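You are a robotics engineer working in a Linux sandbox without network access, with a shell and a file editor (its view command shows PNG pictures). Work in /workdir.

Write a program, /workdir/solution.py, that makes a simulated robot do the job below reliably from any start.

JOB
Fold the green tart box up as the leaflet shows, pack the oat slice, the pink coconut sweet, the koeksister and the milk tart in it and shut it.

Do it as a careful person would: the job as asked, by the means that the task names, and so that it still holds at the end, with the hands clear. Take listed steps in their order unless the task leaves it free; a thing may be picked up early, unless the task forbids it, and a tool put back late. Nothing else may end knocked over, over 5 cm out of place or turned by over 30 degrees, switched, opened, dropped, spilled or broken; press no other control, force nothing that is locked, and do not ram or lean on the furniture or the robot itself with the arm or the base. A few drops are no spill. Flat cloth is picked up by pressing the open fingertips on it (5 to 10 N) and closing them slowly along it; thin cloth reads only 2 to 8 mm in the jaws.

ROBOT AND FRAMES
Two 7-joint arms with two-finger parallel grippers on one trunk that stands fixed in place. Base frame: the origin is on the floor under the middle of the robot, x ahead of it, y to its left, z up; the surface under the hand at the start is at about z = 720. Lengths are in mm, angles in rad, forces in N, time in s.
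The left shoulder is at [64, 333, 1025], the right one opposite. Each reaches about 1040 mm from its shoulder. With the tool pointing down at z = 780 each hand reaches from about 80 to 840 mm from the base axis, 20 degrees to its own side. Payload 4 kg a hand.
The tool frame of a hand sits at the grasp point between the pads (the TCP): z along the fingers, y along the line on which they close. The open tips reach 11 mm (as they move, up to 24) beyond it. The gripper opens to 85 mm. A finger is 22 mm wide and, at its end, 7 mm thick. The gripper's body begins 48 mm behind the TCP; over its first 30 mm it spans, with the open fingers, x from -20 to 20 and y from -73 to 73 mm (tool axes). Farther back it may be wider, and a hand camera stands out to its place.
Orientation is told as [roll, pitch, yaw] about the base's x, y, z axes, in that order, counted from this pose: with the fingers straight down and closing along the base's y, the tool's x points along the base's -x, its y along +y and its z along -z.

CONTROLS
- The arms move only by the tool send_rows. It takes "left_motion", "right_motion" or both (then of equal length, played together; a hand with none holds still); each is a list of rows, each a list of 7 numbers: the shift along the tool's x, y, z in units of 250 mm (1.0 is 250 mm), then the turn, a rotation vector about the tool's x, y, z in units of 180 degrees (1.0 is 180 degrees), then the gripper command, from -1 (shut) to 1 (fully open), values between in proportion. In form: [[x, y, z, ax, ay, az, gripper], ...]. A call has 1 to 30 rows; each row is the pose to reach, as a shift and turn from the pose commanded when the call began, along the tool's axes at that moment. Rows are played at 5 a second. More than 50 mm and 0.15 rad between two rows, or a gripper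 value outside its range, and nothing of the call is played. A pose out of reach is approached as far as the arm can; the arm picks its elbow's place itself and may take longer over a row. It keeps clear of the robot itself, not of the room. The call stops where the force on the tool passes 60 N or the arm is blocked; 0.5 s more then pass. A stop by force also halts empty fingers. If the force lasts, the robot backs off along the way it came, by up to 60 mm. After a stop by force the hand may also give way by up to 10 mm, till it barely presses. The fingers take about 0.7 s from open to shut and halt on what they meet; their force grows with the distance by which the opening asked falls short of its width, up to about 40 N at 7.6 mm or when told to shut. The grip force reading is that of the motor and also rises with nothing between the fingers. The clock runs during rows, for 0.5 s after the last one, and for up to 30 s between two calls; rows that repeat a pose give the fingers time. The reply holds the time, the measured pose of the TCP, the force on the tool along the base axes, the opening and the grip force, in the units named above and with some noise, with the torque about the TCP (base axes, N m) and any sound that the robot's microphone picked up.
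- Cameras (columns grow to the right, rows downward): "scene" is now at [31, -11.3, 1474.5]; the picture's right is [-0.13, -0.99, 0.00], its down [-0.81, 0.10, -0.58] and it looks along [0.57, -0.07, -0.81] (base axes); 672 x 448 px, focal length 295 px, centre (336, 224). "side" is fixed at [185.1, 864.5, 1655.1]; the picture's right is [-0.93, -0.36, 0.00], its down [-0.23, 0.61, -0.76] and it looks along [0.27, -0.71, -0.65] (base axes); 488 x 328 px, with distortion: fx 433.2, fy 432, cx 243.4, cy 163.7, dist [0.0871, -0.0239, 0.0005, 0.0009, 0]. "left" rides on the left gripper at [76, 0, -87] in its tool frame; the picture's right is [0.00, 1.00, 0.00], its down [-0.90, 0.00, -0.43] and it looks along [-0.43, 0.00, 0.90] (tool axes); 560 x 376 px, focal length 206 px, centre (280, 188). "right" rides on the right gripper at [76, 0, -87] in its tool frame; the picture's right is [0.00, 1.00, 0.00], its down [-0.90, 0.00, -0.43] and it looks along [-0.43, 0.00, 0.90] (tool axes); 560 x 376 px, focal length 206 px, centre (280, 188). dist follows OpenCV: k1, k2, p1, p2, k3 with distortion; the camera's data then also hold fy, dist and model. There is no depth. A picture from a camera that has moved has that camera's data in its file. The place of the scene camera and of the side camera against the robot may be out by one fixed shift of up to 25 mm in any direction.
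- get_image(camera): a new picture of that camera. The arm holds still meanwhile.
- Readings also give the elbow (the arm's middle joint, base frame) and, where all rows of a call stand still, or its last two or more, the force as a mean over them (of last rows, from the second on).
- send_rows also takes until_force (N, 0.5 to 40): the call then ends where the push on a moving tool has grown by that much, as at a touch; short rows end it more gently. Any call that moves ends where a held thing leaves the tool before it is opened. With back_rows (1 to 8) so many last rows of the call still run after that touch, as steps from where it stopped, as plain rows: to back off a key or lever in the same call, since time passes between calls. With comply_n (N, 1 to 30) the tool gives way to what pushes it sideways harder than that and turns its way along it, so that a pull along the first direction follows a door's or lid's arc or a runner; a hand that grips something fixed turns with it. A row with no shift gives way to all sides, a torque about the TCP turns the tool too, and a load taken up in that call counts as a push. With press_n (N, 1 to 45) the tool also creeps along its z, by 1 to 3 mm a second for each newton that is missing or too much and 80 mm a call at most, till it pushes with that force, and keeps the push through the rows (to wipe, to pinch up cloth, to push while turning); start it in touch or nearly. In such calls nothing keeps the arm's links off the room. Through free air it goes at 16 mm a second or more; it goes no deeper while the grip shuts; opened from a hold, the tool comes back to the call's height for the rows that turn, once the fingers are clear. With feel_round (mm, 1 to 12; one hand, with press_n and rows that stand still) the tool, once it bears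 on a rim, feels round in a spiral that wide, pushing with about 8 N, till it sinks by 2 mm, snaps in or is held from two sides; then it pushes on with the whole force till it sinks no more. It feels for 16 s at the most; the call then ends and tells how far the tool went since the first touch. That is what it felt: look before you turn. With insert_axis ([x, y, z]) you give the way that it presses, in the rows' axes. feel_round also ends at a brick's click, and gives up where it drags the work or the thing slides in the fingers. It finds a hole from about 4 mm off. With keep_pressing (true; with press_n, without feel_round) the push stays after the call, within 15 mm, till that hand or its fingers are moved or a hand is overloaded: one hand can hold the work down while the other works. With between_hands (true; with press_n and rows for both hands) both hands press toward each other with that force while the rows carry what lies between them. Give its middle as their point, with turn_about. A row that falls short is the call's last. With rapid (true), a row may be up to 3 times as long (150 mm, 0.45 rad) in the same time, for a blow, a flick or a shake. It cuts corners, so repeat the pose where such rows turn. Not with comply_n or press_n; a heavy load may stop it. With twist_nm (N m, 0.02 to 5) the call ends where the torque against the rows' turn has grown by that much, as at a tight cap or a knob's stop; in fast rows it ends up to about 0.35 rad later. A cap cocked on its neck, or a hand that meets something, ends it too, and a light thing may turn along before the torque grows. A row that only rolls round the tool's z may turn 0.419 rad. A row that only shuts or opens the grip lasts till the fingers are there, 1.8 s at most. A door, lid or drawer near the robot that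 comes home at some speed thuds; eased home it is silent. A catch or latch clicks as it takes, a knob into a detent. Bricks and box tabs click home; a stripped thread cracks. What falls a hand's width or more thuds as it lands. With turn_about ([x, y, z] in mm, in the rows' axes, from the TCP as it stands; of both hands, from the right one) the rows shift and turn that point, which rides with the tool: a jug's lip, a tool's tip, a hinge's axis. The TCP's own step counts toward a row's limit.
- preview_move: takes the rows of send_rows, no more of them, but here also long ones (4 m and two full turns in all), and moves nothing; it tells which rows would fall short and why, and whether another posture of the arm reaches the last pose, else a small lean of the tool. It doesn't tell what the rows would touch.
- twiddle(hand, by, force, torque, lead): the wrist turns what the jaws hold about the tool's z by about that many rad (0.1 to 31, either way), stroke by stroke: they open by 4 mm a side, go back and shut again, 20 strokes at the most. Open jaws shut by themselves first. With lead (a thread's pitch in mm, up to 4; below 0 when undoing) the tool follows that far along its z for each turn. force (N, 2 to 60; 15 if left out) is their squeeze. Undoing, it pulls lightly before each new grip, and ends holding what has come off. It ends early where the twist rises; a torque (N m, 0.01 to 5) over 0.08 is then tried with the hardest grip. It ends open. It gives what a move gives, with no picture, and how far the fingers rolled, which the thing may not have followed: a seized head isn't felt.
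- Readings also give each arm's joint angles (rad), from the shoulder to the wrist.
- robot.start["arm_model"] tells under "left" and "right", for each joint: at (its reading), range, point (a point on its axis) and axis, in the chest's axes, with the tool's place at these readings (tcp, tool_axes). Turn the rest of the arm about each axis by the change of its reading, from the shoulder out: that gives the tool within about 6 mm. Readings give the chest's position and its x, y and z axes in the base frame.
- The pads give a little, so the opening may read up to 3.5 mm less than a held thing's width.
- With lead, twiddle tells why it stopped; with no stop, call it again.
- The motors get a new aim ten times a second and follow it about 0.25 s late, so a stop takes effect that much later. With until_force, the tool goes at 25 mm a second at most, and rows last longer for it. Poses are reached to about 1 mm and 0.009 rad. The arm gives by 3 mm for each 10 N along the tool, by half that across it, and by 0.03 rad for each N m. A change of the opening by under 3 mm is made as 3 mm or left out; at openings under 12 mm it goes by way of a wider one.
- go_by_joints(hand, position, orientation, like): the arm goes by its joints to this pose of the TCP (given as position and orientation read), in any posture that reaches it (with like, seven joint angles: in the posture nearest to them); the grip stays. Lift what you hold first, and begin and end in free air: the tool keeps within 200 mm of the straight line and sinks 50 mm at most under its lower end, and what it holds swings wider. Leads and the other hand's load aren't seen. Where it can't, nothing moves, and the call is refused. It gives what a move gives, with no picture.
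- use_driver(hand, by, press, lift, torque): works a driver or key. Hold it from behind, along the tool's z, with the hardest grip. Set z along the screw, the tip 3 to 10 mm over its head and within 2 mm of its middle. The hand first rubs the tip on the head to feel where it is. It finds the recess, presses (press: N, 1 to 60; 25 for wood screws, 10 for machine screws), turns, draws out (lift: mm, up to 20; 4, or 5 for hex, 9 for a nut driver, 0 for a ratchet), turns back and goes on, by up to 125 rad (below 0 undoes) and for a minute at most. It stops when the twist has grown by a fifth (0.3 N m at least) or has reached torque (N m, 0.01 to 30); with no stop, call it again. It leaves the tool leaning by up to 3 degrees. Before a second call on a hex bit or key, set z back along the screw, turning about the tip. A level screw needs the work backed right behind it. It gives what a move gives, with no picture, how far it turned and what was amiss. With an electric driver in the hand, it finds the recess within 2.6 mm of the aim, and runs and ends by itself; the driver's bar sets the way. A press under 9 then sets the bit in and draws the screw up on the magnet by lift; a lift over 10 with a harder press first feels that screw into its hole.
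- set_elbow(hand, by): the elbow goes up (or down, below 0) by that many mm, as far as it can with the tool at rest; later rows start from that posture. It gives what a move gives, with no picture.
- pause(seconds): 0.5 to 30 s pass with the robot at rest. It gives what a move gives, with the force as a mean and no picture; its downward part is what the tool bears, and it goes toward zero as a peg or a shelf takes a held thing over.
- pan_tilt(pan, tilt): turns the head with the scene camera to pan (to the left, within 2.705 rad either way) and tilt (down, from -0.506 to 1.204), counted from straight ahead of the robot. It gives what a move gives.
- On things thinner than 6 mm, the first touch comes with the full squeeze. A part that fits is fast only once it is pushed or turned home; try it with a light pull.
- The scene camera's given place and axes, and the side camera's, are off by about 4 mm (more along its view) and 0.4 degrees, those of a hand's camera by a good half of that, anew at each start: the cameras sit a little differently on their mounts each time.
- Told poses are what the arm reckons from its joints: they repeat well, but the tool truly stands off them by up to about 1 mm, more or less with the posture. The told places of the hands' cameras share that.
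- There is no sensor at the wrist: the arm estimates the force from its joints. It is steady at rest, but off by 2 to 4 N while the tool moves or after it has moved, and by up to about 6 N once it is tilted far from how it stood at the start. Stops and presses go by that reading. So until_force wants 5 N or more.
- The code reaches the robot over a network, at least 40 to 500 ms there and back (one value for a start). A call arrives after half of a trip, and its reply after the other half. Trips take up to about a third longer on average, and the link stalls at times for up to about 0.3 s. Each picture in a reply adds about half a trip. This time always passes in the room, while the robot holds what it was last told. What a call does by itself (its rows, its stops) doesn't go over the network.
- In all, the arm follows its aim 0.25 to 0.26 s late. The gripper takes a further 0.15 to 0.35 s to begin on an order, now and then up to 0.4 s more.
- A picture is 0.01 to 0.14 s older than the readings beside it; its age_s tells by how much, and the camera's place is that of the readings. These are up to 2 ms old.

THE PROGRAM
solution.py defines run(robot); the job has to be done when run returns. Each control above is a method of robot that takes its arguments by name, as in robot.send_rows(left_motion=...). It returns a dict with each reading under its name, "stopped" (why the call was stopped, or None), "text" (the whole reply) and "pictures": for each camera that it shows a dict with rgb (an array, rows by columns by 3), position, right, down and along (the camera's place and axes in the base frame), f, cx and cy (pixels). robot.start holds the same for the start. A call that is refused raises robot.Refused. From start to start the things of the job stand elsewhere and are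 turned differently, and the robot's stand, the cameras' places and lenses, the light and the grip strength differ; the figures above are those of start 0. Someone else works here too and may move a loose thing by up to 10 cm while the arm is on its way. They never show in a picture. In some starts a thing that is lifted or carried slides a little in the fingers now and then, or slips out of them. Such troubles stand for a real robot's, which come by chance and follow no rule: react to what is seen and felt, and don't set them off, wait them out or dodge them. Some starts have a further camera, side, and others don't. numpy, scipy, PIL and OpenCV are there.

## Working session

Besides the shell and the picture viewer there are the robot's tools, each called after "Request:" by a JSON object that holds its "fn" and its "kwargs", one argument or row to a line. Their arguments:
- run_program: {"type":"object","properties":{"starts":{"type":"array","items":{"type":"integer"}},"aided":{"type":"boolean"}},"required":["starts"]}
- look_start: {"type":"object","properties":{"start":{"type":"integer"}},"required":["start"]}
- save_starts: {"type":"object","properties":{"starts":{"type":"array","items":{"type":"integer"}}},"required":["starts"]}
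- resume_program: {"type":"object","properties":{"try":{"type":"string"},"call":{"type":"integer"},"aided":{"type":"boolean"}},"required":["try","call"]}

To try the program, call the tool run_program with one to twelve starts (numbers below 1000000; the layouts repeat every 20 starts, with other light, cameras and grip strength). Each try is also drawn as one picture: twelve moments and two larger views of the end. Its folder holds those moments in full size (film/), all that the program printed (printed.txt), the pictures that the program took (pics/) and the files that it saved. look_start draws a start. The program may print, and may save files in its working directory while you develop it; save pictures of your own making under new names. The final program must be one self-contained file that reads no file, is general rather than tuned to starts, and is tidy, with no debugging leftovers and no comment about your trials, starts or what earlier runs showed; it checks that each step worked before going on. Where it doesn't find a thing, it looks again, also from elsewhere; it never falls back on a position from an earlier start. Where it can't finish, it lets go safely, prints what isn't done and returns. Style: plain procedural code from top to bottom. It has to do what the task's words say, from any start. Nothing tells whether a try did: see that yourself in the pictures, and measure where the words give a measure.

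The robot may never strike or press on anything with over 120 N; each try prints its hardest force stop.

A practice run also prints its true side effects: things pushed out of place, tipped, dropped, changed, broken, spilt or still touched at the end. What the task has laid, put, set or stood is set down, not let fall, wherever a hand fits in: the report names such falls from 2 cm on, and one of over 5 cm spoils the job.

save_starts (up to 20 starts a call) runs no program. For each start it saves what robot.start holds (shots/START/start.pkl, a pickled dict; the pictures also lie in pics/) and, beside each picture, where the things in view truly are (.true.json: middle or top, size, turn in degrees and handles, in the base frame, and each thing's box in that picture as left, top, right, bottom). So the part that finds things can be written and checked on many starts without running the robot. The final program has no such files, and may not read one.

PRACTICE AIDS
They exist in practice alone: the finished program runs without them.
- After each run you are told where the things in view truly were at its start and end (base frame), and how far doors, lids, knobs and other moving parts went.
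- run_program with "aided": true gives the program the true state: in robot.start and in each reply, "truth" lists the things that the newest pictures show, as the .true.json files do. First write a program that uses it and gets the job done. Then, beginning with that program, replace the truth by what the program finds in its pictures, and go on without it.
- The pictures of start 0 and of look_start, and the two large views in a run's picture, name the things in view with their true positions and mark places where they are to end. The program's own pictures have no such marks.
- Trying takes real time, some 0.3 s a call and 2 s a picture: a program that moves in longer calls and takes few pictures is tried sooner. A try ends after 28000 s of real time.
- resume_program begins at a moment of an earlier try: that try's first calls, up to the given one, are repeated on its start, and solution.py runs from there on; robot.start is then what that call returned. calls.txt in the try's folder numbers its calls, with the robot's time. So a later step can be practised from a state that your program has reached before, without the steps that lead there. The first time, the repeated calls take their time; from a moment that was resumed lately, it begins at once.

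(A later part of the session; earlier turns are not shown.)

Request:
{"fn": "run_program", "kwargs": {
  "starts": [100,101,102,103,104,105,106,107,108,109]
}}

```text
start 100: the program ran to its end; ended at 971 s after 407 calls; force stops 0; side effects: none; picture: runs/087_start100/film.png
truly, at the start (base frame, mm): green tart box middle [600.0, -29.0, 721.0], turned 0.0 degrees; oat slice middle [558.0, -349.0, 739.0], turned -110.0 degrees; green tart box inside top [600.0, -27.0, 723.0], turned 0.0 degrees; pink coconut sweet middle [494.0, -332.0, 740.0], turned -98.0 degrees; koeksister middle [619.0, -366.0, 740.0], turned -101.0 degrees; milk tart middle [687.0, -385.0, 740.0], turned -105.0 degrees; green tart box left side middle [483.0, -29.0, 721.0], turned to 0.0 degrees (shut 90.0, open 0.0); green tart box left back ear middle [483.0, 93.0, 721.0], turned to 0.0 degrees (shut 90.0, open 0.0); green tart box left front ear middle [483.0, -151.0, 721.0], turned to -0.0 degrees (shut 90.0, open 0.0); cake board middle [592.0, -359.0, 725.0], turned -105.0 degrees; green tart box back wall middle [600.0, 93.0, 721.0], turned to -0.0 degrees (shut 90.0, open 0.0); green tart box left lid wing middle [493.0, 214.0, 721.0], turned to 0.0 degrees (shut 90.0, open 0.0); green tart box front wall middle [600.0, -151.0, 721.0], turned to -0.0 degrees (shut 90.0, open 0.0); green tart box wall top middle [600.0, -180.0, 721.0], turned to -0.0 degrees (shut 90.0, open 0.0); green tart box inner wall middle [600.0, -208.0, 721.0], turned to 0.0 degrees (shut 90.0, open 0.0); green tart box lid middle [600.0, 210.0, 721.0], turned to 0.0 degrees (shut 90.0, open 0.0)
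truly, at the end (base frame, mm): green tart box middle [600.0, -35.0, 721.0], turned 1.0 degrees; oat slice middle [627.0, 13.0, 732.0], turned -89.0 degrees; green tart box inside top [600.0, -34.0, 723.0], turned 1.0 degrees; pink coconut sweet middle [566.0, 17.0, 733.0], turned -89.0 degrees; koeksister middle [563.0, -66.0, 733.0], turned -89.0 degrees; milk tart middle [622.0, -75.0, 733.0], turned -105.0 degrees; green tart box wall top middle [600.0, -129.0, 773.0], turned to 88.1 degrees (shut 90.0, open 0.0); green tart box front wall middle [601.0, -132.0, 747.0], turned to 89.4 degrees (shut 90.0, open 0.0); green tart box lid flap middle [600.0, -121.0, 752.0], turned to 87.4 degrees (shut 90.0, open 0.0); green tart box inner wall middle [600.0, -125.0, 748.0], turned to 91.1 degrees (shut 90.0, open 0.0); green tart box right front ear middle [663.0, -128.0, 747.0], turned to 89.6 degrees (shut 90.0, open 0.0); green tart box left front ear middle [538.0, -129.0, 747.0], turned to 89.6 degrees (shut 90.0, open 0.0); cake board middle [592.0, -359.0, 725.0], turned -105.0 degrees; green tart box lid middle [600.0, -28.0, 773.0], turned to 92.3 degrees (shut 90.0, open 0.0); green tart box right lid wing middle [686.0, -31.0, 753.0], turned to 91.5 degrees (shut 90.0, open 0.0); green tart box left lid wing middle [513.0, -32.0, 753.0], turned to 91.6 degrees (shut 90.0, open 0.0)
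truly, parts that move: green tart box left side turns from 90 (shut) to 0 (open) degrees: 0 at the start, 0 to 138.9 on the way, 90.2 at the end; green tart box left back ear turns from 90 (shut) to 0 (open) degrees: 0 at the start, -8.9 to 150 on the way, 89.5 at the end; green tart box left front ear turns from 90 (shut) to 0 (open) degrees: -0 at the start, -8.9 to 150.6 on the way, 89.6 at the end; green tart box back wall turns from 90 (shut) to 0 (open) degrees: -0 at the start, -0.1 to 90.5 on the way, 87.5 at the end; green tart box left lid wing turns from 90 (shut) to 0 (open) degrees: 0 at the start, 0 to 154.8 on the way, 91.6 at the end; green tart box front wall turns from 90 (shut) to 0 (open) degrees: -0 at the start, -0 to 90.7 on the way, 89.4 at the end; green tart box wall top turns from 90 (shut) to 0 (open) degrees: -0 at the start, -0.3 to 93.3 on the way, 88.1 at the end; green tart box inner wall turns from 90 (shut) to 0 (open) degrees: 0 at the start, 0 to 131.7 on the way, 91.1 at the end
The box is folded, packed and shut.

start 101: the program ran to its end; ended at 936 s after 406 calls; force stops 0; side effects: none; picture: runs/087_start101/film.png
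truly, at the start (base frame, mm): green tart box middle [600.0, -29.0, 721.0], turned 0.0 degrees; oat slice middle [566.0, -348.0, 739.0], turned -105.0 degrees; green tart box inside top [600.0, -27.0, 723.0], turned 0.0 degrees; pink coconut sweet middle [501.0, -336.0, 740.0], turned -93.0 degrees; koeksister middle [629.0, -359.0, 740.0], turned -96.0 degrees; milk tart middle [697.0, -372.0, 740.0], turned -100.0 degrees; green tart box left side middle [483.0, -29.0, 721.0], turned to 0.0 degrees (shut 90.0, open 0.0); green tart box left back ear middle [483.0, 93.0, 721.0], turned to 0.0 degrees (shut 90.0, open 0.0); green tart box left front ear middle [483.0, -151.0, 721.0], turned to -0.0 degrees (shut 90.0, open 0.0); cake board middle [601.0, -354.0, 725.0], turned -100.0 degrees; green tart box left lid wing middle [493.0, 214.0, 721.0], turned to 0.0 degrees (shut 90.0, open 0.0); green tart box back wall middle [600.0, 93.0, 721.0], turned to -0.0 degrees (shut 90.0, open 0.0); green tart box front wall middle [600.0, -151.0, 721.0], turned to -0.0 degrees (shut 90.0, open 0.0); green tart box wall top middle [600.0, -180.0, 721.0], turned to -0.0 degrees (shut 90.0, open 0.0); green tart box lid middle [600.0, 210.0, 721.0], turned to 0.0 degrees (shut 90.0, open 0.0); green tart box inner wall middle [600.0, -208.0, 721.0], turned to 0.0 degrees (shut 90.0, open 0.0)
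truly, at the end (base frame, mm): green tart box middle [598.0, -34.0, 721.0], turned 0.0 degrees; oat slice middle [627.0, 15.0, 732.0], turned -90.0 degrees; green tart box inside top [598.0, -32.0, 723.0], turned 0.0 degrees; pink coconut sweet middle [566.0, 20.0, 733.0], turned -90.0 degrees; koeksister middle [562.0, -62.0, 733.0], turned -90.0 degrees; milk tart middle [621.0, -71.0, 733.0], turned -100.0 degrees; green tart box wall top middle [598.0, -128.0, 773.0], turned to 85.2 degrees (shut 90.0, open 0.0); green tart box front wall middle [598.0, -131.0, 747.0], turned to 89.5 degrees (shut 90.0, open 0.0); green tart box lid flap middle [598.0, -119.0, 753.0], turned to 87.6 degrees (shut 90.0, open 0.0); green tart box inner wall middle [598.0, -124.0, 748.0], turned to 94.0 degrees (shut 90.0, open 0.0); green tart box right front ear middle [660.0, -127.0, 747.0], turned to 89.6 degrees (shut 90.0, open 0.0); green tart box left front ear middle [536.0, -127.0, 747.0], turned to 89.6 degrees (shut 90.0, open 0.0); cake board middle [601.0, -354.0, 725.0], turned -100.0 degrees; green tart box lid middle [598.0, -27.0, 773.0], turned to 92.1 degrees (shut 90.0, open 0.0); green tart box right lid wing middle [685.0, -30.0, 753.0], turned to 90.7 degrees (shut 90.0, open 0.0); green tart box left lid wing middle [511.0, -30.0, 753.0], turned to 91.2 degrees (shut 90.0, open 0.0)
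truly, parts that move: green tart box left side turns from 90 (shut) to 0 (open) degrees: 0 at the start, 0 to 138.8 on the way, 90.7 at the end; green tart box left back ear turns from 90 (shut) to 0 (open) degrees: 0 at the start, -8.7 to 150.1 on the way, 89.5 at the end; green tart box left front ear turns from 90 (shut) to 0 (open) degrees: -0 at the start, -8.7 to 150.2 on the way, 89.6 at the end; green tart box left lid wing turns from 90 (shut) to 0 (open) degrees: 0 at the start, 0 to 154.2 on the way, 91.2 at the end; green tart box back wall turns from 90 (shut) to 0 (open) degrees: -0 at the start, -0.2 to 90.5 on the way, 87.5 at the end; green tart box front wall turns from 90 (shut) to 0 (open) degrees: -0 at the start, -0 to 90.7 on the way, 89.5 at the end; green tart box wall top turns from 90 (shut) to 0 (open) degrees: -0 at the start, -0 to 90.5 on the way, 85.2 at the end; green tart box lid turns from 90 (shut) to 0 (open) degrees: 0 at the start, 0 to 92.1 on the way, 92.1 at the end
The box is folded, packed and shut.

start 102: the program ran to its end; ended at 975 s after 416 calls; force stops 0; side effects: none; picture: runs/087_start102/film.png
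truly, at the start (base frame, mm): green tart box middle [600.0, -29.0, 721.0], turned 0.0 degrees; oat slice middle [566.0, -355.0, 739.0], turned -98.0 degrees; green tart box inside top [600.0, -27.0, 723.0], turned 0.0 degrees; pink coconut sweet middle [501.0, -351.0, 740.0], turned -86.0 degrees; koeksister middle [630.0, -359.0, 740.0], turned -89.0 degrees; milk tart middle [700.0, -363.0, 740.0], turned -93.0 degrees; cake board middle [602.0, -358.0, 725.0], turned -93.0 degrees; green tart box left side middle [483.0, -29.0, 721.0], turned to 0.0 degrees (shut 90.0, open 0.0); green tart box left back ear middle [483.0, 93.0, 721.0], turned to 0.0 degrees (shut 90.0, open 0.0); green tart box left front ear middle [483.0, -151.0, 721.0], turned to -0.0 degrees (shut 90.0, open 0.0); green tart box back wall middle [600.0, 94.0, 721.0], turned to -0.0 degrees (shut 90.0, open 0.0); green tart box left lid wing middle [493.0, 214.0, 721.0], turned to 0.0 degrees (shut 90.0, open 0.0); green tart box front wall middle [600.0, -151.0, 721.0], turned to -0.0 degrees (shut 90.0, open 0.0); green tart box inner wall middle [600.0, -208.0, 721.0], turned to 0.0 degrees (shut 90.0, open 0.0); green tart box wall top middle [600.0, -180.0, 721.0], turned to -0.0 degrees (shut 90.0, open 0.0); green tart box lid middle [600.0, 211.0, 721.0], turned to 0.0 degrees (shut 90.0, open 0.0)
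truly, at the end (base frame, mm): green tart box middle [597.0, -32.0, 721.0], turned 0.0 degrees; oat slice middle [626.0, 18.0, 732.0], turned -89.0 degrees; green tart box inside top [597.0, -30.0, 723.0], turned 0.0 degrees; pink coconut sweet middle [565.0, 22.0, 733.0], turned -89.0 degrees; koeksister middle [561.0, -61.0, 733.0], turned -90.0 degrees; milk tart middle [621.0, -70.0, 733.0], turned -94.0 degrees; green tart box wall top middle [597.0, -126.0, 773.0], turned to 90.2 degrees (shut 90.0, open 0.0); green tart box front wall middle [597.0, -129.0, 747.0], turned to 89.4 degrees (shut 90.0, open 0.0); green tart box lid flap middle [597.0, -117.0, 750.0], turned to 86.9 degrees (shut 90.0, open 0.0); green tart box inner wall middle [597.0, -122.0, 747.0], turned to 89.0 degrees (shut 90.0, open 0.0); green tart box right front ear middle [659.0, -125.0, 747.0], turned to 89.6 degrees (shut 90.0, open 0.0); green tart box left front ear middle [535.0, -126.0, 746.0], turned to 89.6 degrees (shut 90.0, open 0.0); cake board middle [602.0, -358.0, 725.0], turned -93.0 degrees; green tart box lid middle [597.0, -25.0, 772.0], turned to 92.7 degrees (shut 90.0, open 0.0); green tart box right lid wing middle [684.0, -28.0, 752.0], turned to 90.7 degrees (shut 90.0, open 0.0); green tart box right side middle [689.0, -32.0, 747.0], turned to 89.7 degrees (shut 90.0, open 0.0)
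truly, parts that move: green tart box left side turns from 90 (shut) to 0 (open) degrees: 0 at the start, 0 to 139.4 on the way, 91.1 at the end; green tart box left back ear turns from 90 (shut) to 0 (open) degrees: 0 at the start, -9.9 to 150.4 on the way, 89.5 at the end; green tart box left front ear turns from 90 (shut) to 0 (open) degrees: -0 at the start, -9.9 to 150.2 on the way, 89.6 at the end; green tart box back wall turns from 90 (shut) to 0 (open) degrees: -0 at the start, -0.2 to 90.5 on the way, 87.5 at the end; green tart box left lid wing turns from 90 (shut) to 0 (open) degrees: 0 at the start, 0 to 154.3 on the way, 91 at the end; green tart box front wall turns from 90 (shut) to 0 (open) degrees: -0 at the start, -0 to 90.6 on the way, 89.4 at the end; green tart box inner wall turns from 90 (shut) to 0 (open) degrees: 0 at the start, 0 to 128.5 on the way, 89 at the end; green tart box wall top turns from 90 (shut) to 0 (open) degrees: -0 at the start, -0.6 to 95 on the way, 90.2 at the end
The box is folded, packed and shut.

start 103: the program ran to its end; ended at 1045 s after 489 calls; force stops 0; side effects: none; picture: runs/087_start103/film.png
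truly, at the start (base frame, mm): green tart box middle [600.0, -29.0, 721.0], turned 0.0 degrees; oat slice middle [565.0, -355.0, 739.0], turned -98.0 degrees; green tart box inside top [600.0, -27.0, 723.0], turned 0.0 degrees; pink coconut sweet middle [499.0, -352.0, 740.0], turned -86.0 degrees; koeksister middle [629.0, -359.0, 740.0], turned -89.0 degrees; milk tart middle [699.0, -363.0, 740.0], turned -93.0 degrees; cake board middle [601.0, -357.0, 725.0], turned -93.0 degrees; green tart box left side middle [483.0, -29.0, 721.0], turned to 0.0 degrees (shut 90.0, open 0.0); green tart box left back ear middle [483.0, 93.0, 721.0], turned to 0.0 degrees (shut 90.0, open 0.0); green tart box left front ear middle [483.0, -151.0, 721.0], turned to -0.0 degrees (shut 90.0, open 0.0); green tart box back wall middle [600.0, 93.0, 721.0], turned to -0.0 degrees (shut 90.0, open 0.0); green tart box inner wall middle [600.0, -208.0, 721.0], turned to 0.0 degrees (shut 90.0, open 0.0); green tart box left lid wing middle [493.0, 214.0, 721.0], turned to 0.0 degrees (shut 90.0, open 0.0); green tart box front wall middle [600.0, -151.0, 721.0], turned to -0.0 degrees (shut 90.0, open 0.0); green tart box wall top middle [600.0, -180.0, 721.0], turned to -0.0 degrees (shut 90.0, open 0.0); green tart box lid middle [600.0, 210.0, 721.0], turned to 0.0 degrees (shut 90.0, open 0.0)
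truly, at the end (base frame, mm): green tart box middle [599.0, -35.0, 721.0], turned -1.0 degrees; oat slice middle [627.0, 16.0, 732.0], turned -91.0 degrees; green tart box inside top [599.0, -33.0, 723.0], turned -1.0 degrees; pink coconut sweet middle [566.0, 22.0, 733.0], turned -91.0 degrees; koeksister middle [560.0, -60.0, 733.0], turned -92.0 degrees; milk tart middle [619.0, -73.0, 733.0], turned -94.0 degrees; green tart box wall top middle [598.0, -128.0, 773.0], turned to 88.8 degrees (shut 90.0, open 0.0); green tart box front wall middle [598.0, -132.0, 747.0], turned to 89.4 degrees (shut 90.0, open 0.0); green tart box lid flap middle [598.0, -120.0, 754.0], turned to 87.7 degrees (shut 90.0, open 0.0); green tart box inner wall middle [598.0, -125.0, 748.0], turned to 90.4 degrees (shut 90.0, open 0.0); green tart box right front ear middle [660.0, -129.0, 747.0], turned to 89.6 degrees (shut 90.0, open 0.0); green tart box left front ear middle [536.0, -128.0, 747.0], turned to 89.6 degrees (shut 90.0, open 0.0); cake board middle [601.0, -357.0, 725.0], turned -93.0 degrees; green tart box lid middle [599.0, -28.0, 774.0], turned to 91.8 degrees (shut 90.0, open 0.0); green tart box left lid wing middle [513.0, -30.0, 754.0], turned to 91.5 degrees (shut 90.0, open 0.0); green tart box right lid wing middle [686.0, -32.0, 754.0], turned to 91.3 degrees (shut 90.0, open 0.0)
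truly, parts that move: green tart box left side turns from 90 (shut) to 0 (open) degrees: 0 at the start, 0 to 138.8 on the way, 90.7 at the end; green tart box left back ear turns from 90 (shut) to 0 (open) degrees: 0 at the start, -8.8 to 150.4 on the way, 89.5 at the end; green tart box left front ear turns from 90 (shut) to 0 (open) degrees: -0 at the start, -8.8 to 149.7 on the way, 89.6 at the end; green tart box back wall turns from 90 (shut) to 0 (open) degrees: -0 at the start, -0.2 to 90.5 on the way, 87.5 at the end; green tart box inner wall turns from 90 (shut) to 0 (open) degrees: 0 at the start, 0 to 131.6 on the way, 90.4 at the end; green tart box left lid wing turns from 90 (shut) to 0 (open) degrees: 0 at the start, 0 to 154.3 on the way, 91.5 at the end; green tart box front wall turns from 90 (shut) to 0 (open) degrees: -0 at the start, -0 to 90.7 on the way, 89.4 at the end; green tart box wall top turns from 90 (shut) to 0 (open) degrees: -0 at the start, -0 to 94.4 on the way, 88.8 at the end
Setback: the oat slice is not in its place.
The box is folded, packed and shut.

start 104: the program ran to its end; ended at 991 s after 415 calls; force stops 0; side effects: none; picture: runs/087_start104/film.png
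truly, at the start (base frame, mm): green tart box middle [600.0, -29.0, 721.0], turned 0.0 degrees; oat slice middle [561.0, -341.0, 739.0], turned -103.0 degrees; green tart box inside top [600.0, -27.0, 723.0], turned 0.0 degrees; pink coconut sweet middle [496.0, -332.0, 740.0], turned -91.0 degrees; koeksister middle [625.0, -350.0, 740.0], turned -94.0 degrees; milk tart middle [694.0, -359.0, 740.0], turned -98.0 degrees; cake board middle [597.0, -346.0, 725.0], turned -98.0 degrees; green tart box left side middle [483.0, -29.0, 721.0], turned to 0.0 degrees (shut 90.0, open 0.0); green tart box left back ear middle [483.0, 93.0, 721.0], turned to 0.0 degrees (shut 90.0, open 0.0); green tart box inner wall middle [600.0, -208.0, 721.0], turned to 0.0 degrees (shut 90.0, open 0.0); green tart box left front ear middle [483.0, -151.0, 721.0], turned to -0.0 degrees (shut 90.0, open 0.0); green tart box wall top middle [600.0, -180.0, 721.0], turned to -0.0 degrees (shut 90.0, open 0.0); green tart box left lid wing middle [493.0, 214.0, 721.0], turned to 0.0 degrees (shut 90.0, open 0.0); green tart box back wall middle [600.0, 93.0, 721.0], turned to -0.0 degrees (shut 90.0, open 0.0); green tart box front wall middle [600.0, -151.0, 721.0], turned to -0.0 degrees (shut 90.0, open 0.0); green tart box lid middle [600.0, 210.0, 721.0], turned to 0.0 degrees (shut 90.0, open 0.0)
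truly, at the end (base frame, mm): green tart box middle [600.0, -31.0, 721.0], turned 1.0 degrees; oat slice middle [625.0, 20.0, 732.0], turned -89.0 degrees; green tart box inside top [600.0, -29.0, 723.0], turned 1.0 degrees; pink coconut sweet middle [564.0, 23.0, 733.0], turned -89.0 degrees; koeksister middle [562.0, -62.0, 733.0], turned -89.0 degrees; milk tart middle [621.0, -68.0, 733.0], turned -98.0 degrees; green tart box wall top middle [601.0, -125.0, 773.0], turned to 85.5 degrees (shut 90.0, open 0.0); green tart box front wall middle [602.0, -128.0, 747.0], turned to 89.4 degrees (shut 90.0, open 0.0); green tart box lid flap middle [601.0, -117.0, 752.0], turned to 90.0 degrees (shut 90.0, open 0.0); green tart box inner wall middle [601.0, -121.0, 748.0], turned to 93.7 degrees (shut 90.0, open 0.0); green tart box left front ear middle [539.0, -126.0, 747.0], turned to 89.6 degrees (shut 90.0, open 0.0); green tart box right front ear middle [664.0, -123.0, 747.0], turned to 89.6 degrees (shut 90.0, open 0.0); cake board middle [597.0, -346.0, 725.0], turned -98.0 degrees; green tart box lid middle [600.0, -26.0, 773.0], turned to 90.1 degrees (shut 90.0, open 0.0); green tart box left lid wing middle [513.0, -31.0, 753.0], turned to 89.9 degrees (shut 90.0, open 0.0); green tart box right lid wing middle [686.0, -28.0, 753.0], turned to 91.3 degrees (shut 90.0, open 0.0)
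truly, parts that move: green tart box left side turns from 90 (shut) to 0 (open) degrees: 0 at the start, 0 to 137.7 on the way, 89.2 at the end; green tart box left back ear turns from 90 (shut) to 0 (open) degrees: 0 at the start, -6.4 to 150.4 on the way, 89.6 at the end; green tart box inner wall turns from 90 (shut) to 0 (open) degrees: 0 at the start, 0 to 131.8 on the way, 93.7 at the end; green tart box left front ear turns from 90 (shut) to 0 (open) degrees: -0 at the start, -6.4 to 150.7 on the way, 89.6 at the end; green tart box wall top turns from 90 (shut) to 0 (open) degrees: -0 at the start, -0 to 89.9 on the way, 85.5 at the end; green tart box left lid wing turns from 90 (shut) to 0 (open) degrees: 0 at the start, 0 to 151.5 on the way, 89.9 at the end; green tart box back wall turns from 90 (shut) to 0 (open) degrees: -0 at the start, -0 to 90.5 on the way, 89.8 at the end; green tart box front wall turns from 90 (shut) to 0 (open) degrees: -0 at the start, -0 to 90.6 on the way, 89.4 at the end
The box is folded, packed and shut.

start 105: the program ran to its end; ended at 1023 s after 416 calls; force stops 0; side effects: none; picture: runs/087_start105/film.png
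truly, at the start (base frame, mm): green tart box middle [600.0, -29.0, 721.0], turned 0.0 degrees; oat slice middle [551.0, -349.0, 739.0], turned -99.0 degrees; green tart box inside top [600.0, -27.0, 723.0], turned 0.0 degrees; pink coconut sweet middle [486.0, -345.0, 740.0], turned -87.0 degrees; koeksister middle [615.0, -354.0, 740.0], turned -90.0 degrees; milk tart middle [685.0, -359.0, 740.0], turned -94.0 degrees; green tart box left side middle [483.0, -29.0, 721.0], turned to 0.0 degrees (shut 90.0, open 0.0); green tart box left back ear middle [483.0, 93.0, 721.0], turned to 0.0 degrees (shut 90.0, open 0.0); green tart box left front ear middle [483.0, -151.0, 721.0], turned to -0.0 degrees (shut 90.0, open 0.0); green tart box left lid wing middle [493.0, 214.0, 721.0], turned to 0.0 degrees (shut 90.0, open 0.0); green tart box back wall middle [600.0, 93.0, 721.0], turned to -0.0 degrees (shut 90.0, open 0.0); cake board middle [587.0, -352.0, 725.0], turned -94.0 degrees; green tart box front wall middle [600.0, -151.0, 721.0], turned to -0.0 degrees (shut 90.0, open 0.0); green tart box lid middle [600.0, 210.0, 721.0], turned to 0.0 degrees (shut 90.0, open 0.0); green tart box wall top middle [600.0, -180.0, 721.0], turned to -0.0 degrees (shut 90.0, open 0.0); green tart box inner wall middle [600.0, -208.0, 721.0], turned to 0.0 degrees (shut 90.0, open 0.0)
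truly, at the end (base frame, mm): green tart box middle [599.0, -35.0, 721.0], turned 1.0 degrees; oat slice middle [625.0, 14.0, 732.0], turned -89.0 degrees; green tart box inside top [599.0, -33.0, 723.0], turned 1.0 degrees; pink coconut sweet middle [565.0, 19.0, 733.0], turned -89.0 degrees; koeksister middle [562.0, -64.0, 733.0], turned -89.0 degrees; milk tart middle [621.0, -73.0, 733.0], turned -94.0 degrees; green tart box wall top middle [600.0, -129.0, 773.0], turned to 87.3 degrees (shut 90.0, open 0.0); green tart box front wall middle [600.0, -132.0, 747.0], turned to 89.4 degrees (shut 90.0, open 0.0); green tart box lid flap middle [600.0, -120.0, 752.0], turned to 87.3 degrees (shut 90.0, open 0.0); green tart box inner wall middle [600.0, -125.0, 748.0], turned to 91.9 degrees (shut 90.0, open 0.0); green tart box right front ear middle [663.0, -128.0, 747.0], turned to 89.6 degrees (shut 90.0, open 0.0); green tart box left front ear middle [538.0, -129.0, 747.0], turned to 89.6 degrees (shut 90.0, open 0.0); cake board middle [587.0, -352.0, 725.0], turned -94.0 degrees; green tart box lid middle [599.0, -28.0, 773.0], turned to 92.3 degrees (shut 90.0, open 0.0); green tart box right lid wing middle [686.0, -31.0, 753.0], turned to 90.5 degrees (shut 90.0, open 0.0); green tart box left lid wing middle [512.0, -32.0, 753.0], turned to 88.6 degrees (shut 90.0, open 0.0)
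truly, parts that move: green tart box left side turns from 90 (shut) to 0 (open) degrees: 0 at the start, 0 to 138.6 on the way, 89.2 at the end; green tart box left back ear turns from 90 (shut) to 0 (open) degrees: 0 at the start, -8.3 to 150 on the way, 89.4 at the end; green tart box left front ear turns from 90 (shut) to 0 (open) degrees: -0 at the start, -8.3 to 150.3 on the way, 89.6 at the end; green tart box left lid wing turns from 90 (shut) to 0 (open) degrees: 0 at the start, 0 to 149.4 on the way, 88.6 at the end; green tart box back wall turns from 90 (shut) to 0 (open) degrees: -0 at the start, -0.2 to 90.5 on the way, 87.5 at the end; green tart box front wall turns from 90 (shut) to 0 (open) degrees: -0 at the start, -0 to 90.6 on the way, 89.4 at the end; green tart box lid turns from 90 (shut) to 0 (open) degrees: 0 at the start, 0 to 92.3 on the way, 92.3 at the end; green tart box wall top turns from 90 (shut) to 0 (open) degrees: -0 at the start, -0.2 to 91 on the way, 87.3 at the end
The box is folded, packed and shut.

start 106: the program ran to its end; ended at 1166 s after 450 calls; force stops 0; side effects: none; picture: runs/087_start106/film.png
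truly, at the start (base frame, mm): green tart box middle [600.0, -29.0, 721.0], turned 0.0 degrees; oat slice middle [556.0, -327.0, 739.0], turned -96.0 degrees; green tart box inside top [600.0, -27.0, 723.0], turned 0.0 degrees; pink coconut sweet middle [490.0, -326.0, 740.0], turned -84.0 degrees; koeksister middle [620.0, -328.0, 740.0], turned -87.0 degrees; milk tart middle [690.0, -330.0, 740.0], turned -91.0 degrees; cake board middle [592.0, -328.0, 725.0], turned -91.0 degrees; green tart box inner wall middle [600.0, -208.0, 721.0], turned to 0.0 degrees (shut 90.0, open 0.0); green tart box wall top middle [600.0, -180.0, 721.0], turned to -0.0 degrees (shut 90.0, open 0.0); green tart box left side middle [483.0, -29.0, 721.0], turned to 0.0 degrees (shut 90.0, open 0.0); green tart box left front ear middle [483.0, -151.0, 721.0], turned to -0.0 degrees (shut 90.0, open 0.0); green tart box left back ear middle [483.0, 93.0, 721.0], turned to 0.0 degrees (shut 90.0, open 0.0); green tart box front wall middle [600.0, -151.0, 721.0], turned to -0.0 degrees (shut 90.0, open 0.0); green tart box left lid wing middle [493.0, 214.0, 721.0], turned to 0.0 degrees (shut 90.0, open 0.0); green tart box back wall middle [600.0, 93.0, 721.0], turned to -0.0 degrees (shut 90.0, open 0.0); green tart box right front ear middle [717.0, -151.0, 721.0], turned to -0.0 degrees (shut 90.0, open 0.0)
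truly, at the end (base frame, mm): green tart box middle [597.0, -37.0, 721.0], turned 0.0 degrees; oat slice middle [625.0, 15.0, 732.0], turned -90.0 degrees; green tart box inside top [597.0, -35.0, 723.0], turned 0.0 degrees; pink coconut sweet middle [563.0, 21.0, 733.0], turned -90.0 degrees; koeksister middle [560.0, -64.0, 733.0], turned -90.0 degrees; milk tart middle [620.0, -74.0, 733.0], turned -91.0 degrees; green tart box lid flap middle [597.0, -138.0, 794.0], turned to 26.3 degrees (shut 90.0, open 0.0); green tart box wall top middle [597.0, -130.0, 773.0], turned to 89.7 degrees (shut 90.0, open 0.0); green tart box front wall middle [597.0, -134.0, 747.0], turned to 89.4 degrees (shut 90.0, open 0.0); green tart box inner wall middle [597.0, -126.0, 747.0], turned to 89.5 degrees (shut 90.0, open 0.0); green tart box right front ear middle [660.0, -130.0, 747.0], turned to 89.6 degrees (shut 90.0, open 0.0); green tart box left front ear middle [535.0, -130.0, 746.0], turned to 89.6 degrees (shut 90.0, open 0.0); cake board middle [592.0, -328.0, 725.0], turned -91.0 degrees; green tart box lid middle [597.0, -28.0, 787.0], turned to 84.3 degrees (shut 90.0, open 0.0); green tart box right lid wing middle [684.0, -34.0, 767.0], turned to 88.6 degrees (shut 90.0, open 0.0); green tart box left lid wing middle [509.0, -35.0, 767.0], turned to 88.8 degrees (shut 90.0, open 0.0)
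truly, parts that move: green tart box inner wall turns from 90 (shut) to 0 (open) degrees: 0 at the start, 0 to 139.6 on the way, 89.5 at the end; green tart box wall top turns from 90 (shut) to 0 (open) degrees: -0 at the start, -0.4 to 94.6 on the way, 89.7 at the end; green tart box left side turns from 90 (shut) to 0 (open) degrees: 0 at the start, 0 to 138.7 on the way, 91.1 at the end; green tart box left front ear turns from 90 (shut) to 0 (open) degrees: -0 at the start, -8.5 to 149.2 on the way, 89.6 at the end; green tart box left back ear turns from 90 (shut) to 0 (open) degrees: 0 at the start, -8.5 to 150.7 on the way, 89.5 at the end; green tart box front wall turns from 90 (shut) to 0 (open) degrees: -0 at the start, -0 to 90.7 on the way, 89.4 at the end; green tart box left lid wing turns from 90 (shut) to 0 (open) degrees: 0 at the start, 0 to 150.8 on the way, 88.8 at the end; green tart box back wall turns from 90 (shut) to 0 (open) degrees: -0 at the start, -0 to 90.5 on the way, 86.8 at the end
Setback: the lid does not stay shut.
The box is folded, packed and shut.

start 107: the program ran to its end; ended at 1026 s after 406 calls; force stops 0; side effects: none; picture: runs/087_start107/film.png
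truly, at the start (base frame, mm): green tart box middle [600.0, -29.0, 721.0], turned 0.0 degrees; oat slice middle [568.0, -354.0, 739.0], turned -92.0 degrees; green tart box inside top [600.0, -27.0, 723.0], turned 0.0 degrees; pink coconut sweet middle [502.0, -357.0, 740.0], turned -80.0 degrees; koeksister middle [632.0, -351.0, 740.0], turned -83.0 degrees; milk tart middle [702.0, -347.0, 740.0], turned -87.0 degrees; green tart box left side middle [483.0, -29.0, 721.0], turned to 0.0 degrees (shut 90.0, open 0.0); green tart box left back ear middle [483.0, 93.0, 721.0], turned to 0.0 degrees (shut 90.0, open 0.0); green tart box left front ear middle [483.0, -151.0, 721.0], turned to -0.0 degrees (shut 90.0, open 0.0); green tart box back wall middle [600.0, 93.0, 721.0], turned to -0.0 degrees (shut 90.0, open 0.0); green tart box left lid wing middle [493.0, 214.0, 721.0], turned to 0.0 degrees (shut 90.0, open 0.0); cake board middle [604.0, -352.0, 725.0], turned -87.0 degrees; green tart box front wall middle [600.0, -151.0, 721.0], turned to -0.0 degrees (shut 90.0, open 0.0); green tart box wall top middle [600.0, -180.0, 721.0], turned to -0.0 degrees (shut 90.0, open 0.0); green tart box inner wall middle [600.0, -208.0, 721.0], turned to 0.0 degrees (shut 90.0, open 0.0); green tart box lid middle [600.0, 210.0, 721.0], turned to 0.0 degrees (shut 90.0, open 0.0)
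truly, at the end (base frame, mm): green tart box middle [598.0, -32.0, 721.0], turned 1.0 degrees; oat slice middle [626.0, 18.0, 732.0], turned -89.0 degrees; green tart box inside top [598.0, -30.0, 723.0], turned 1.0 degrees; koeksister middle [562.0, -62.0, 733.0], turned -89.0 degrees; milk tart middle [621.0, -70.0, 733.0], turned -86.0 degrees; green tart box wall top middle [600.0, -125.0, 773.0], turned to 87.2 degrees (shut 90.0, open 0.0); green tart box front wall middle [600.0, -129.0, 747.0], turned to 89.4 degrees (shut 90.0, open 0.0); green tart box lid flap middle [599.0, -117.0, 752.0], turned to 87.4 degrees (shut 90.0, open 0.0); green tart box inner wall middle [600.0, -122.0, 748.0], turned to 92.0 degrees (shut 90.0, open 0.0); green tart box right front ear middle [662.0, -124.0, 747.0], turned to 89.6 degrees (shut 90.0, open 0.0); green tart box left front ear middle [538.0, -126.0, 747.0], turned to 89.6 degrees (shut 90.0, open 0.0); cake board middle [604.0, -352.0, 725.0], turned -87.0 degrees; green tart box lid middle [598.0, -25.0, 773.0], turned to 92.2 degrees (shut 90.0, open 0.0); green tart box right lid wing middle [685.0, -27.0, 753.0], turned to 90.9 degrees (shut 90.0, open 0.0); green tart box left lid wing middle [512.0, -29.0, 753.0], turned to 91.7 degrees (shut 90.0, open 0.0); green tart box right side middle [690.0, -31.0, 747.0], turned to 89.2 degrees (shut 90.0, open 0.0)
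truly, parts that move: green tart box left side turns from 90 (shut) to 0 (open) degrees: 0 at the start, 0 to 137.8 on the way, 90.4 at the end; green tart box left back ear turns from 90 (shut) to 0 (open) degrees: 0 at the start, -6.7 to 150.2 on the way, 89.5 at the end; green tart box left front ear turns from 90 (shut) to 0 (open) degrees: -0 at the start, -6.8 to 150.7 on the way, 89.6 at the end; green tart box back wall turns from 90 (shut) to 0 (open) degrees: -0 at the start, -0.1 to 90.5 on the way, 87.5 at the end; green tart box left lid wing turns from 90 (shut) to 0 (open) degrees: 0 at the start, 0 to 154.7 on the way, 91.7 at the end; green tart box front wall turns from 90 (shut) to 0 (open) degrees: -0 at the start, -0 to 90.7 on the way, 89.4 at the end; green tart box wall top turns from 90 (shut) to 0 (open) degrees: -0 at the start, -0.3 to 91.5 on the way, 87.2 at the end; green tart box inner wall turns from 90 (shut) to 0 (open) degrees: 0 at the start, 0 to 130.5 on the way, 92 at the end
The box is folded, packed and shut.

start 108: the program ran to its end; ended at 975 s after 406 calls; force stops 0; side effects: none; picture: runs/087_start108/film.png
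truly, at the start (base frame, mm): green tart box middle [600.0, -29.0, 721.0], turned 0.0 degrees; oat slice middle [560.0, -361.0, 739.0], turned -96.0 degrees; green tart box inside top [600.0, -27.0, 723.0], turned 0.0 degrees; pink coconut sweet middle [494.0, -360.0, 740.0], turned -84.0 degrees; koeksister middle [624.0, -362.0, 740.0], turned -87.0 degrees; milk tart middle [694.0, -364.0, 740.0], turned -91.0 degrees; green tart box left back ear middle [483.0, 93.0, 721.0], turned to 0.0 degrees (shut 90.0, open 0.0); green tart box left side middle [483.0, -29.0, 721.0], turned to 0.0 degrees (shut 90.0, open 0.0); green tart box back wall middle [600.0, 93.0, 721.0], turned to -0.0 degrees (shut 90.0, open 0.0); green tart box left lid wing middle [493.0, 214.0, 721.0], turned to 0.0 degrees (shut 90.0, open 0.0); cake board middle [596.0, -362.0, 725.0], turned -91.0 degrees; green tart box lid middle [600.0, 210.0, 721.0], turned to 0.0 degrees (shut 90.0, open 0.0); green tart box left front ear middle [483.0, -151.0, 721.0], turned to -0.0 degrees (shut 90.0, open 0.0); green tart box front wall middle [600.0, -151.0, 721.0], turned to -0.0 degrees (shut 90.0, open 0.0); green tart box right back ear middle [717.0, 93.0, 721.0], turned to 0.0 degrees (shut 90.0, open 0.0); green tart box right side middle [717.0, -29.0, 721.0], turned to 0.0 degrees (shut 90.0, open 0.0)
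truly, at the end (base frame, mm): green tart box middle [599.0, -35.0, 721.0], turned 0.0 degrees; oat slice middle [626.0, 15.0, 732.0], turned -90.0 degrees; green tart box inside top [599.0, -33.0, 723.0], turned 0.0 degrees; koeksister middle [562.0, -64.0, 733.0], turned -89.0 degrees; milk tart middle [621.0, -74.0, 733.0], turned -91.0 degrees; green tart box wall top middle [599.0, -128.0, 773.0], turned to 88.4 degrees (shut 90.0, open 0.0); green tart box front wall middle [599.0, -132.0, 747.0], turned to 89.4 degrees (shut 90.0, open 0.0); green tart box lid flap middle [599.0, -120.0, 752.0], turned to 87.4 degrees (shut 90.0, open 0.0); green tart box inner wall middle [599.0, -125.0, 748.0], turned to 90.8 degrees (shut 90.0, open 0.0); green tart box right front ear middle [662.0, -128.0, 747.0], turned to 89.6 degrees (shut 90.0, open 0.0); green tart box left front ear middle [538.0, -129.0, 747.0], turned to 89.6 degrees (shut 90.0, open 0.0); cake board middle [596.0, -362.0, 725.0], turned -91.0 degrees; green tart box lid middle [599.0, -28.0, 773.0], turned to 92.3 degrees (shut 90.0, open 0.0); green tart box right lid wing middle [685.0, -31.0, 753.0], turned to 91.7 degrees (shut 90.0, open 0.0); green tart box left lid wing middle [513.0, -32.0, 753.0], turned to 92.1 degrees (shut 90.0, open 0.0); green tart box right side middle [691.0, -34.0, 747.0], turned to 89.5 degrees (shut 90.0, open 0.0)
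truly, parts that move: green tart box left back ear turns from 90 (shut) to 0 (open) degrees: 0 at the start, -9.9 to 150.3 on the way, 89.5 at the end; green tart box left side turns from 90 (shut) to 0 (open) degrees: 0 at the start, 0 to 139.4 on the way, 90.9 at the end; green tart box back wall turns from 90 (shut) to 0 (open) degrees: -0 at the start, -0.1 to 90.5 on the way, 87.5 at the end; green tart box left lid wing turns from 90 (shut) to 0 (open) degrees: 0 at the start, 0 to 155.5 on the way, 92.1 at the end; green tart box lid turns from 90 (shut) to 0 (open) degrees: 0 at the start, 0 to 92.3 on the way, 92.3 at the end; green tart box left front ear turns from 90 (shut) to 0 (open) degrees: -0 at the start, -9.9 to 150.4 on the way, 89.6 at the end; green tart box front wall turns from 90 (shut) to 0 (open) degrees: -0 at the start, -0 to 90.7 on the way, 89.4 at the end; green tart box right back ear turns from 90 (shut) to 0 (open) degrees: 0 at the start, -2.9 to 150.2 on the way, 89.4 at the end
The box is folded, packed and shut.

start 109: the program ran to its end; ended at 1349 s after 515 calls; force stops 0; side effects: none; picture: runs/087_start109/film.png
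truly, at the start (base frame, mm): green tart box middle [600.0, -29.0, 721.0], turned 0.0 degrees; oat slice middle [562.0, -363.0, 739.0], turned -91.0 degrees; green tart box inside top [600.0, -27.0, 723.0], turned 0.0 degrees; pink coconut sweet middle [496.0, -368.0, 740.0], turned -79.0 degrees; koeksister middle [626.0, -358.0, 740.0], turned -82.0 degrees; milk tart middle [696.0, -353.0, 740.0], turned -86.0 degrees; cake board middle [598.0, -360.0, 725.0], turned -86.0 degrees; green tart box left side middle [483.0, -29.0, 721.0], turned to 0.0 degrees (shut 90.0, open 0.0); green tart box left back ear middle [483.0, 93.0, 721.0], turned to 0.0 degrees (shut 90.0, open 0.0); green tart box left front ear middle [483.0, -151.0, 721.0], turned to -0.0 degrees (shut 90.0, open 0.0); green tart box inner wall middle [600.0, -208.0, 721.0], turned to 0.0 degrees (shut 90.0, open 0.0); green tart box left lid wing middle [493.0, 214.0, 721.0], turned to 0.0 degrees (shut 90.0, open 0.0); green tart box back wall middle [600.0, 93.0, 721.0], turned to -0.0 degrees (shut 90.0, open 0.0); green tart box wall top middle [600.0, -180.0, 721.0], turned to -0.0 degrees (shut 90.0, open 0.0); green tart box front wall middle [600.0, -151.0, 721.0], turned to -0.0 degrees (shut 90.0, open 0.0); green tart box lid middle [600.0, 210.0, 721.0], turned to 0.0 degrees (shut 90.0, open 0.0)
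truly, at the end (base frame, mm): green tart box middle [603.0, -37.0, 721.0], turned 1.0 degrees; oat slice middle [628.0, 16.0, 732.0], turned -88.0 degrees; green tart box inside top [603.0, -35.0, 723.0], turned 1.0 degrees; pink coconut sweet middle [566.0, 20.0, 733.0], turned -88.0 degrees; koeksister middle [564.0, -65.0, 733.0], turned -88.0 degrees; milk tart middle [625.0, -72.0, 733.0], turned -85.0 degrees; green tart box wall top middle [605.0, -130.0, 773.0], turned to 86.8 degrees (shut 90.0, open 0.0); green tart box front wall middle [605.0, -134.0, 747.0], turned to 89.4 degrees (shut 90.0, open 0.0); green tart box inner wall middle [605.0, -126.0, 748.0], turned to 92.4 degrees (shut 90.0, open 0.0); green tart box right front ear middle [668.0, -129.0, 747.0], turned to 89.6 degrees (shut 90.0, open 0.0); green tart box left front ear middle [543.0, -132.0, 747.0], turned to 89.6 degrees (shut 90.0, open 0.0); green tart box lid flap middle [601.0, 29.0, 951.0], turned to 35.2 degrees (shut 90.0, open 0.0); cake board middle [598.0, -360.0, 725.0], turned -86.0 degrees; green tart box lid middle [601.0, 69.0, 849.0], turned to 54.5 degrees (shut 90.0, open 0.0); green tart box right side middle [695.0, -35.0, 747.0], turned to 89.3 degrees (shut 90.0, open 0.0); green tart box left lid wing middle [514.0, 46.0, 848.0], turned to 89.8 degrees (shut 90.0, open 0.0)
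truly, parts that move: green tart box left side turns from 90 (shut) to 0 (open) degrees: 0 at the start, 0 to 138.3 on the way, 89.3 at the end; green tart box left back ear turns from 90 (shut) to 0 (open) degrees: 0 at the start, -7.6 to 149.9 on the way, 89.2 at the end; green tart box left front ear turns from 90 (shut) to 0 (open) degrees: -0 at the start, -7.7 to 150.6 on the way, 89.6 at the end; green tart box inner wall turns from 90 (shut) to 0 (open) degrees: 0 at the start, 0 to 128.9 on the way, 92.4 at the end; green tart box left lid wing turns from 90 (shut) to 0 (open) degrees: 0 at the start, 0 to 155.1 on the way, 89.8 at the end; green tart box back wall turns from 90 (shut) to 0 (open) degrees: -0 at the start, -0.5 to 90.5 on the way, 84.7 at the end; green tart box wall top turns from 90 (shut) to 0 (open) degrees: -0 at the start, -0.7 to 92.2 on the way, 86.8 at the end; green tart box front wall turns from 90 (shut) to 0 (open) degrees: -0 at the start, -0 to 90.6 on the way, 89.4 at the end
Setback: the lid does not stay shut.
Setback: the lid does not stay shut.
Setback: the lid does not stay shut.
Not done: shut the lid.
```

```bash
cd /workdir; ls runs/087_start106 runs/087_start106/film; ls runs/087_start106/pics | grep png | tail -30 | tr '\n' ' '; echo; ls runs/087_start109/pics | grep png | tail -50 | tr '\n' ' '; echo; tail -80 runs/087_start106/calls.txt | awk '{printf "%s:%s:%s ", $1,$2,substr($4,1,4)}'
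```

```text
runs/087_start106:
calls.txt
film
film.png
pics
printed.txt
solution.py

runs/087_start106/film:
00_0s.png
01_45s.png
02_135s.png
03_206s.png
04_368s.png
05_517s.png
06_628s.png
07_706s.png
08_861s.png
09_966s.png
10_1147s.png
11_1166s.png
357_right.png 363_right.png 368_scene.png 369_left.png 370_right.png 372_right.png 374_right.png 379_right.png 385_right.png 390_right.png 396_scene.png 397_left.png 398_right.png 400_right.png 402_right.png 407_right.png 413_right.png 418_right.png 424_scene.png 425_left.png 426_right.png 450_scene.png 451_left.png 452_right.png 469_scene.png 470_left.png 471_right.png 494_scene.png 495_left.png 496_right.png 
320_scene.png 321_left.png 322_right.png 324_right.png 326_right.png 331_right.png 337_right.png 343_right.png 348_scene.png 349_left.png 350_right.png 352_right.png 354_right.png 359_right.png 365_right.png 371_right.png 376_scene.png 377_left.png 378_right.png 380_right.png 382_right.png 387_right.png 393_right.png 398_right.png 404_scene.png 405_left.png 406_right.png 408_right.png 410_right.png 415_right.png 421_right.png 426_right.png 432_scene.png 433_left.png 434_right.png 459_scene.png 460_left.png 461_right.png 478_scene.png 479_left.png 480_right.png 503_scene.png 504_left.png 505_right.png 522_scene.png 523_left.png 524_right.png 547_scene.png 548_left.png 549_right.png 
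371:954.0:send 372:958.9:send 373:961.0:send 374:963.0:send 375:963.4:get_ 376:966.4:send 377:968.3:set_ 378:969.6:send 379:970.7:set_ 380:971.1:get_ 381:971.6:get_ 382:972.2:get_ 383:975.4:send 384:977.8:send 385:979.6:send 386:986.3:send 387:992.9:send 388:995.8:send 389:999.0:send 390:1005.8:send 391:1007.1:send 392:1011.0:send 393:1015.3:send 394:1019.2:send 395:1021.7:send 396:1025.8:send 397:1030.0:send 398:1040.8:paus 399:1045.0:send 400:1048.7:send 401:1049.9:set_ 402:1051.5:send 403:1052.7:set_ 404:1058.5:paus 405:1058.9:get_ 406:1059.4:get_ 407:1059.9:get_ 408:1061.5:send 409:1063.4:send 410:1066.0:send 411:1067.1:set_ 412:1068.6:send 413:1069.8:set_ 414:1070.8:send 415:1072.7:send 416:1075.3:send 417:1076.5:set_ 418:1077.9:send 419:1079.1:set_ 420:1080.3:send 421:1081.4:set_ 422:1082.7:send 423:1083.8:set_ 424:1084.2:get_ 425:1084.7:get_ 426:1085.2:get_ 427:1087.6:send 428:1089.2:send 429:1091.2:send 430:1096.6:send 431:1101.1:send 432:1103.9:send 433:1107.2:send 434:1114.0:send 435:1115.3:send 436:1119.1:send 437:1123.4:send 438:1126.8:send 439:1132.1:send 440:1136.3:send 441:1147.2:paus 442:1150.6:send 443:1154.3:send 444:1155.9:set_ 445:1157.6:send 446:1158.8:set_ 447:1164.6:paus 448:1165.0:get_ 449:1165.5:get_ 450:1166.1:get_ 
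```

View /workdir/runs/087_start109/film.png

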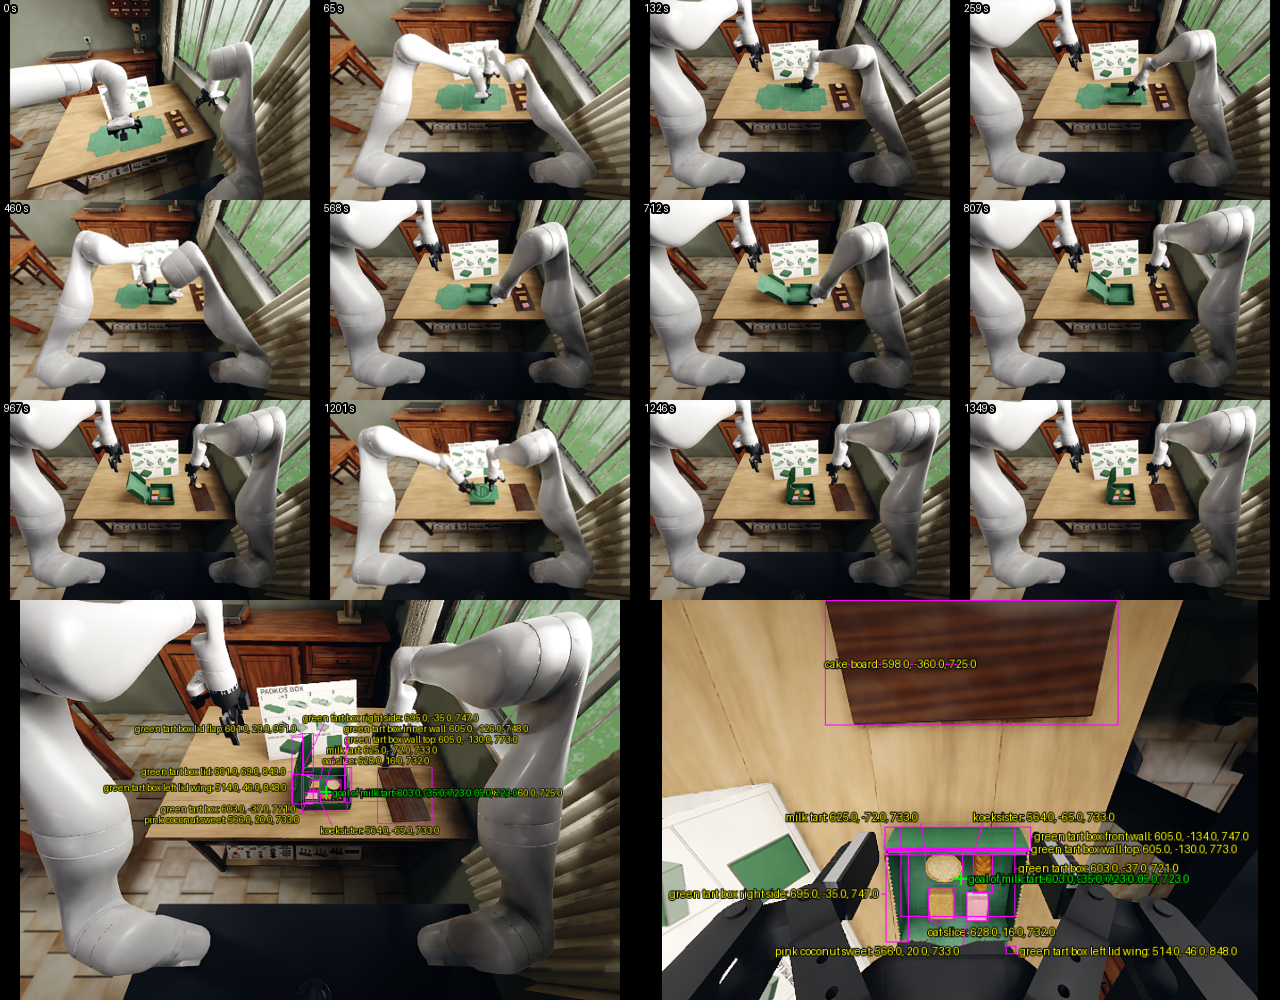

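```bash
cd /workdir && cat > pp.py <<'E'
import sys,cv2,numpy as np
# usage: pp.py cols scale run:name[:crop] ...
cols=int(sys.argv[1]); sc=float(sys.argv[2]); ims=[]
for a in sys.argv[3:]:
    r,n,*c=a.split(':'); im=cv2.imread(f'runs/{r}/pics/{n}.png')
    if c: x0,y0,x1,y1=map(int,c[0].split(',')); im=im[y0:y1,x0:x1]
    s=sc*(2 if c and 'scene' in n else 1)
    im=cv2.resize(im,None,fx=s,fy=s,interpolation=cv2.INTER_CUBIC if s>1 else cv2.INTER_AREA)
    cv2.putText(im,f'{r[-3:]} {n}',(4,14),0,0.5,(0,255,255),1); ims.append(im)
H=max(i.shape[0] for i in ims);W=max(i.shape[1] for i in ims)
out=np.zeros((H*((len(ims)+cols-1)//cols),W*cols,3),np.uint8)
for k,im in enumerate(ims): out[k//cols*H:k//cols*H+im.shape[0],k%cols*W:k%cols*W+im.shape[1]]=im
cv2.imwrite('v/m.png',out)
E
C=240,110,450,270; A=087_start106; B=087_start109; python3 pp.py 4 0.8 $A:424_scene:$C $A:450_scene:$C $A:452_right $A:496_right $B:432_scene:$C $B:459_scene:$C $B:461_right $B:505_right
```

```text
(no output)
```

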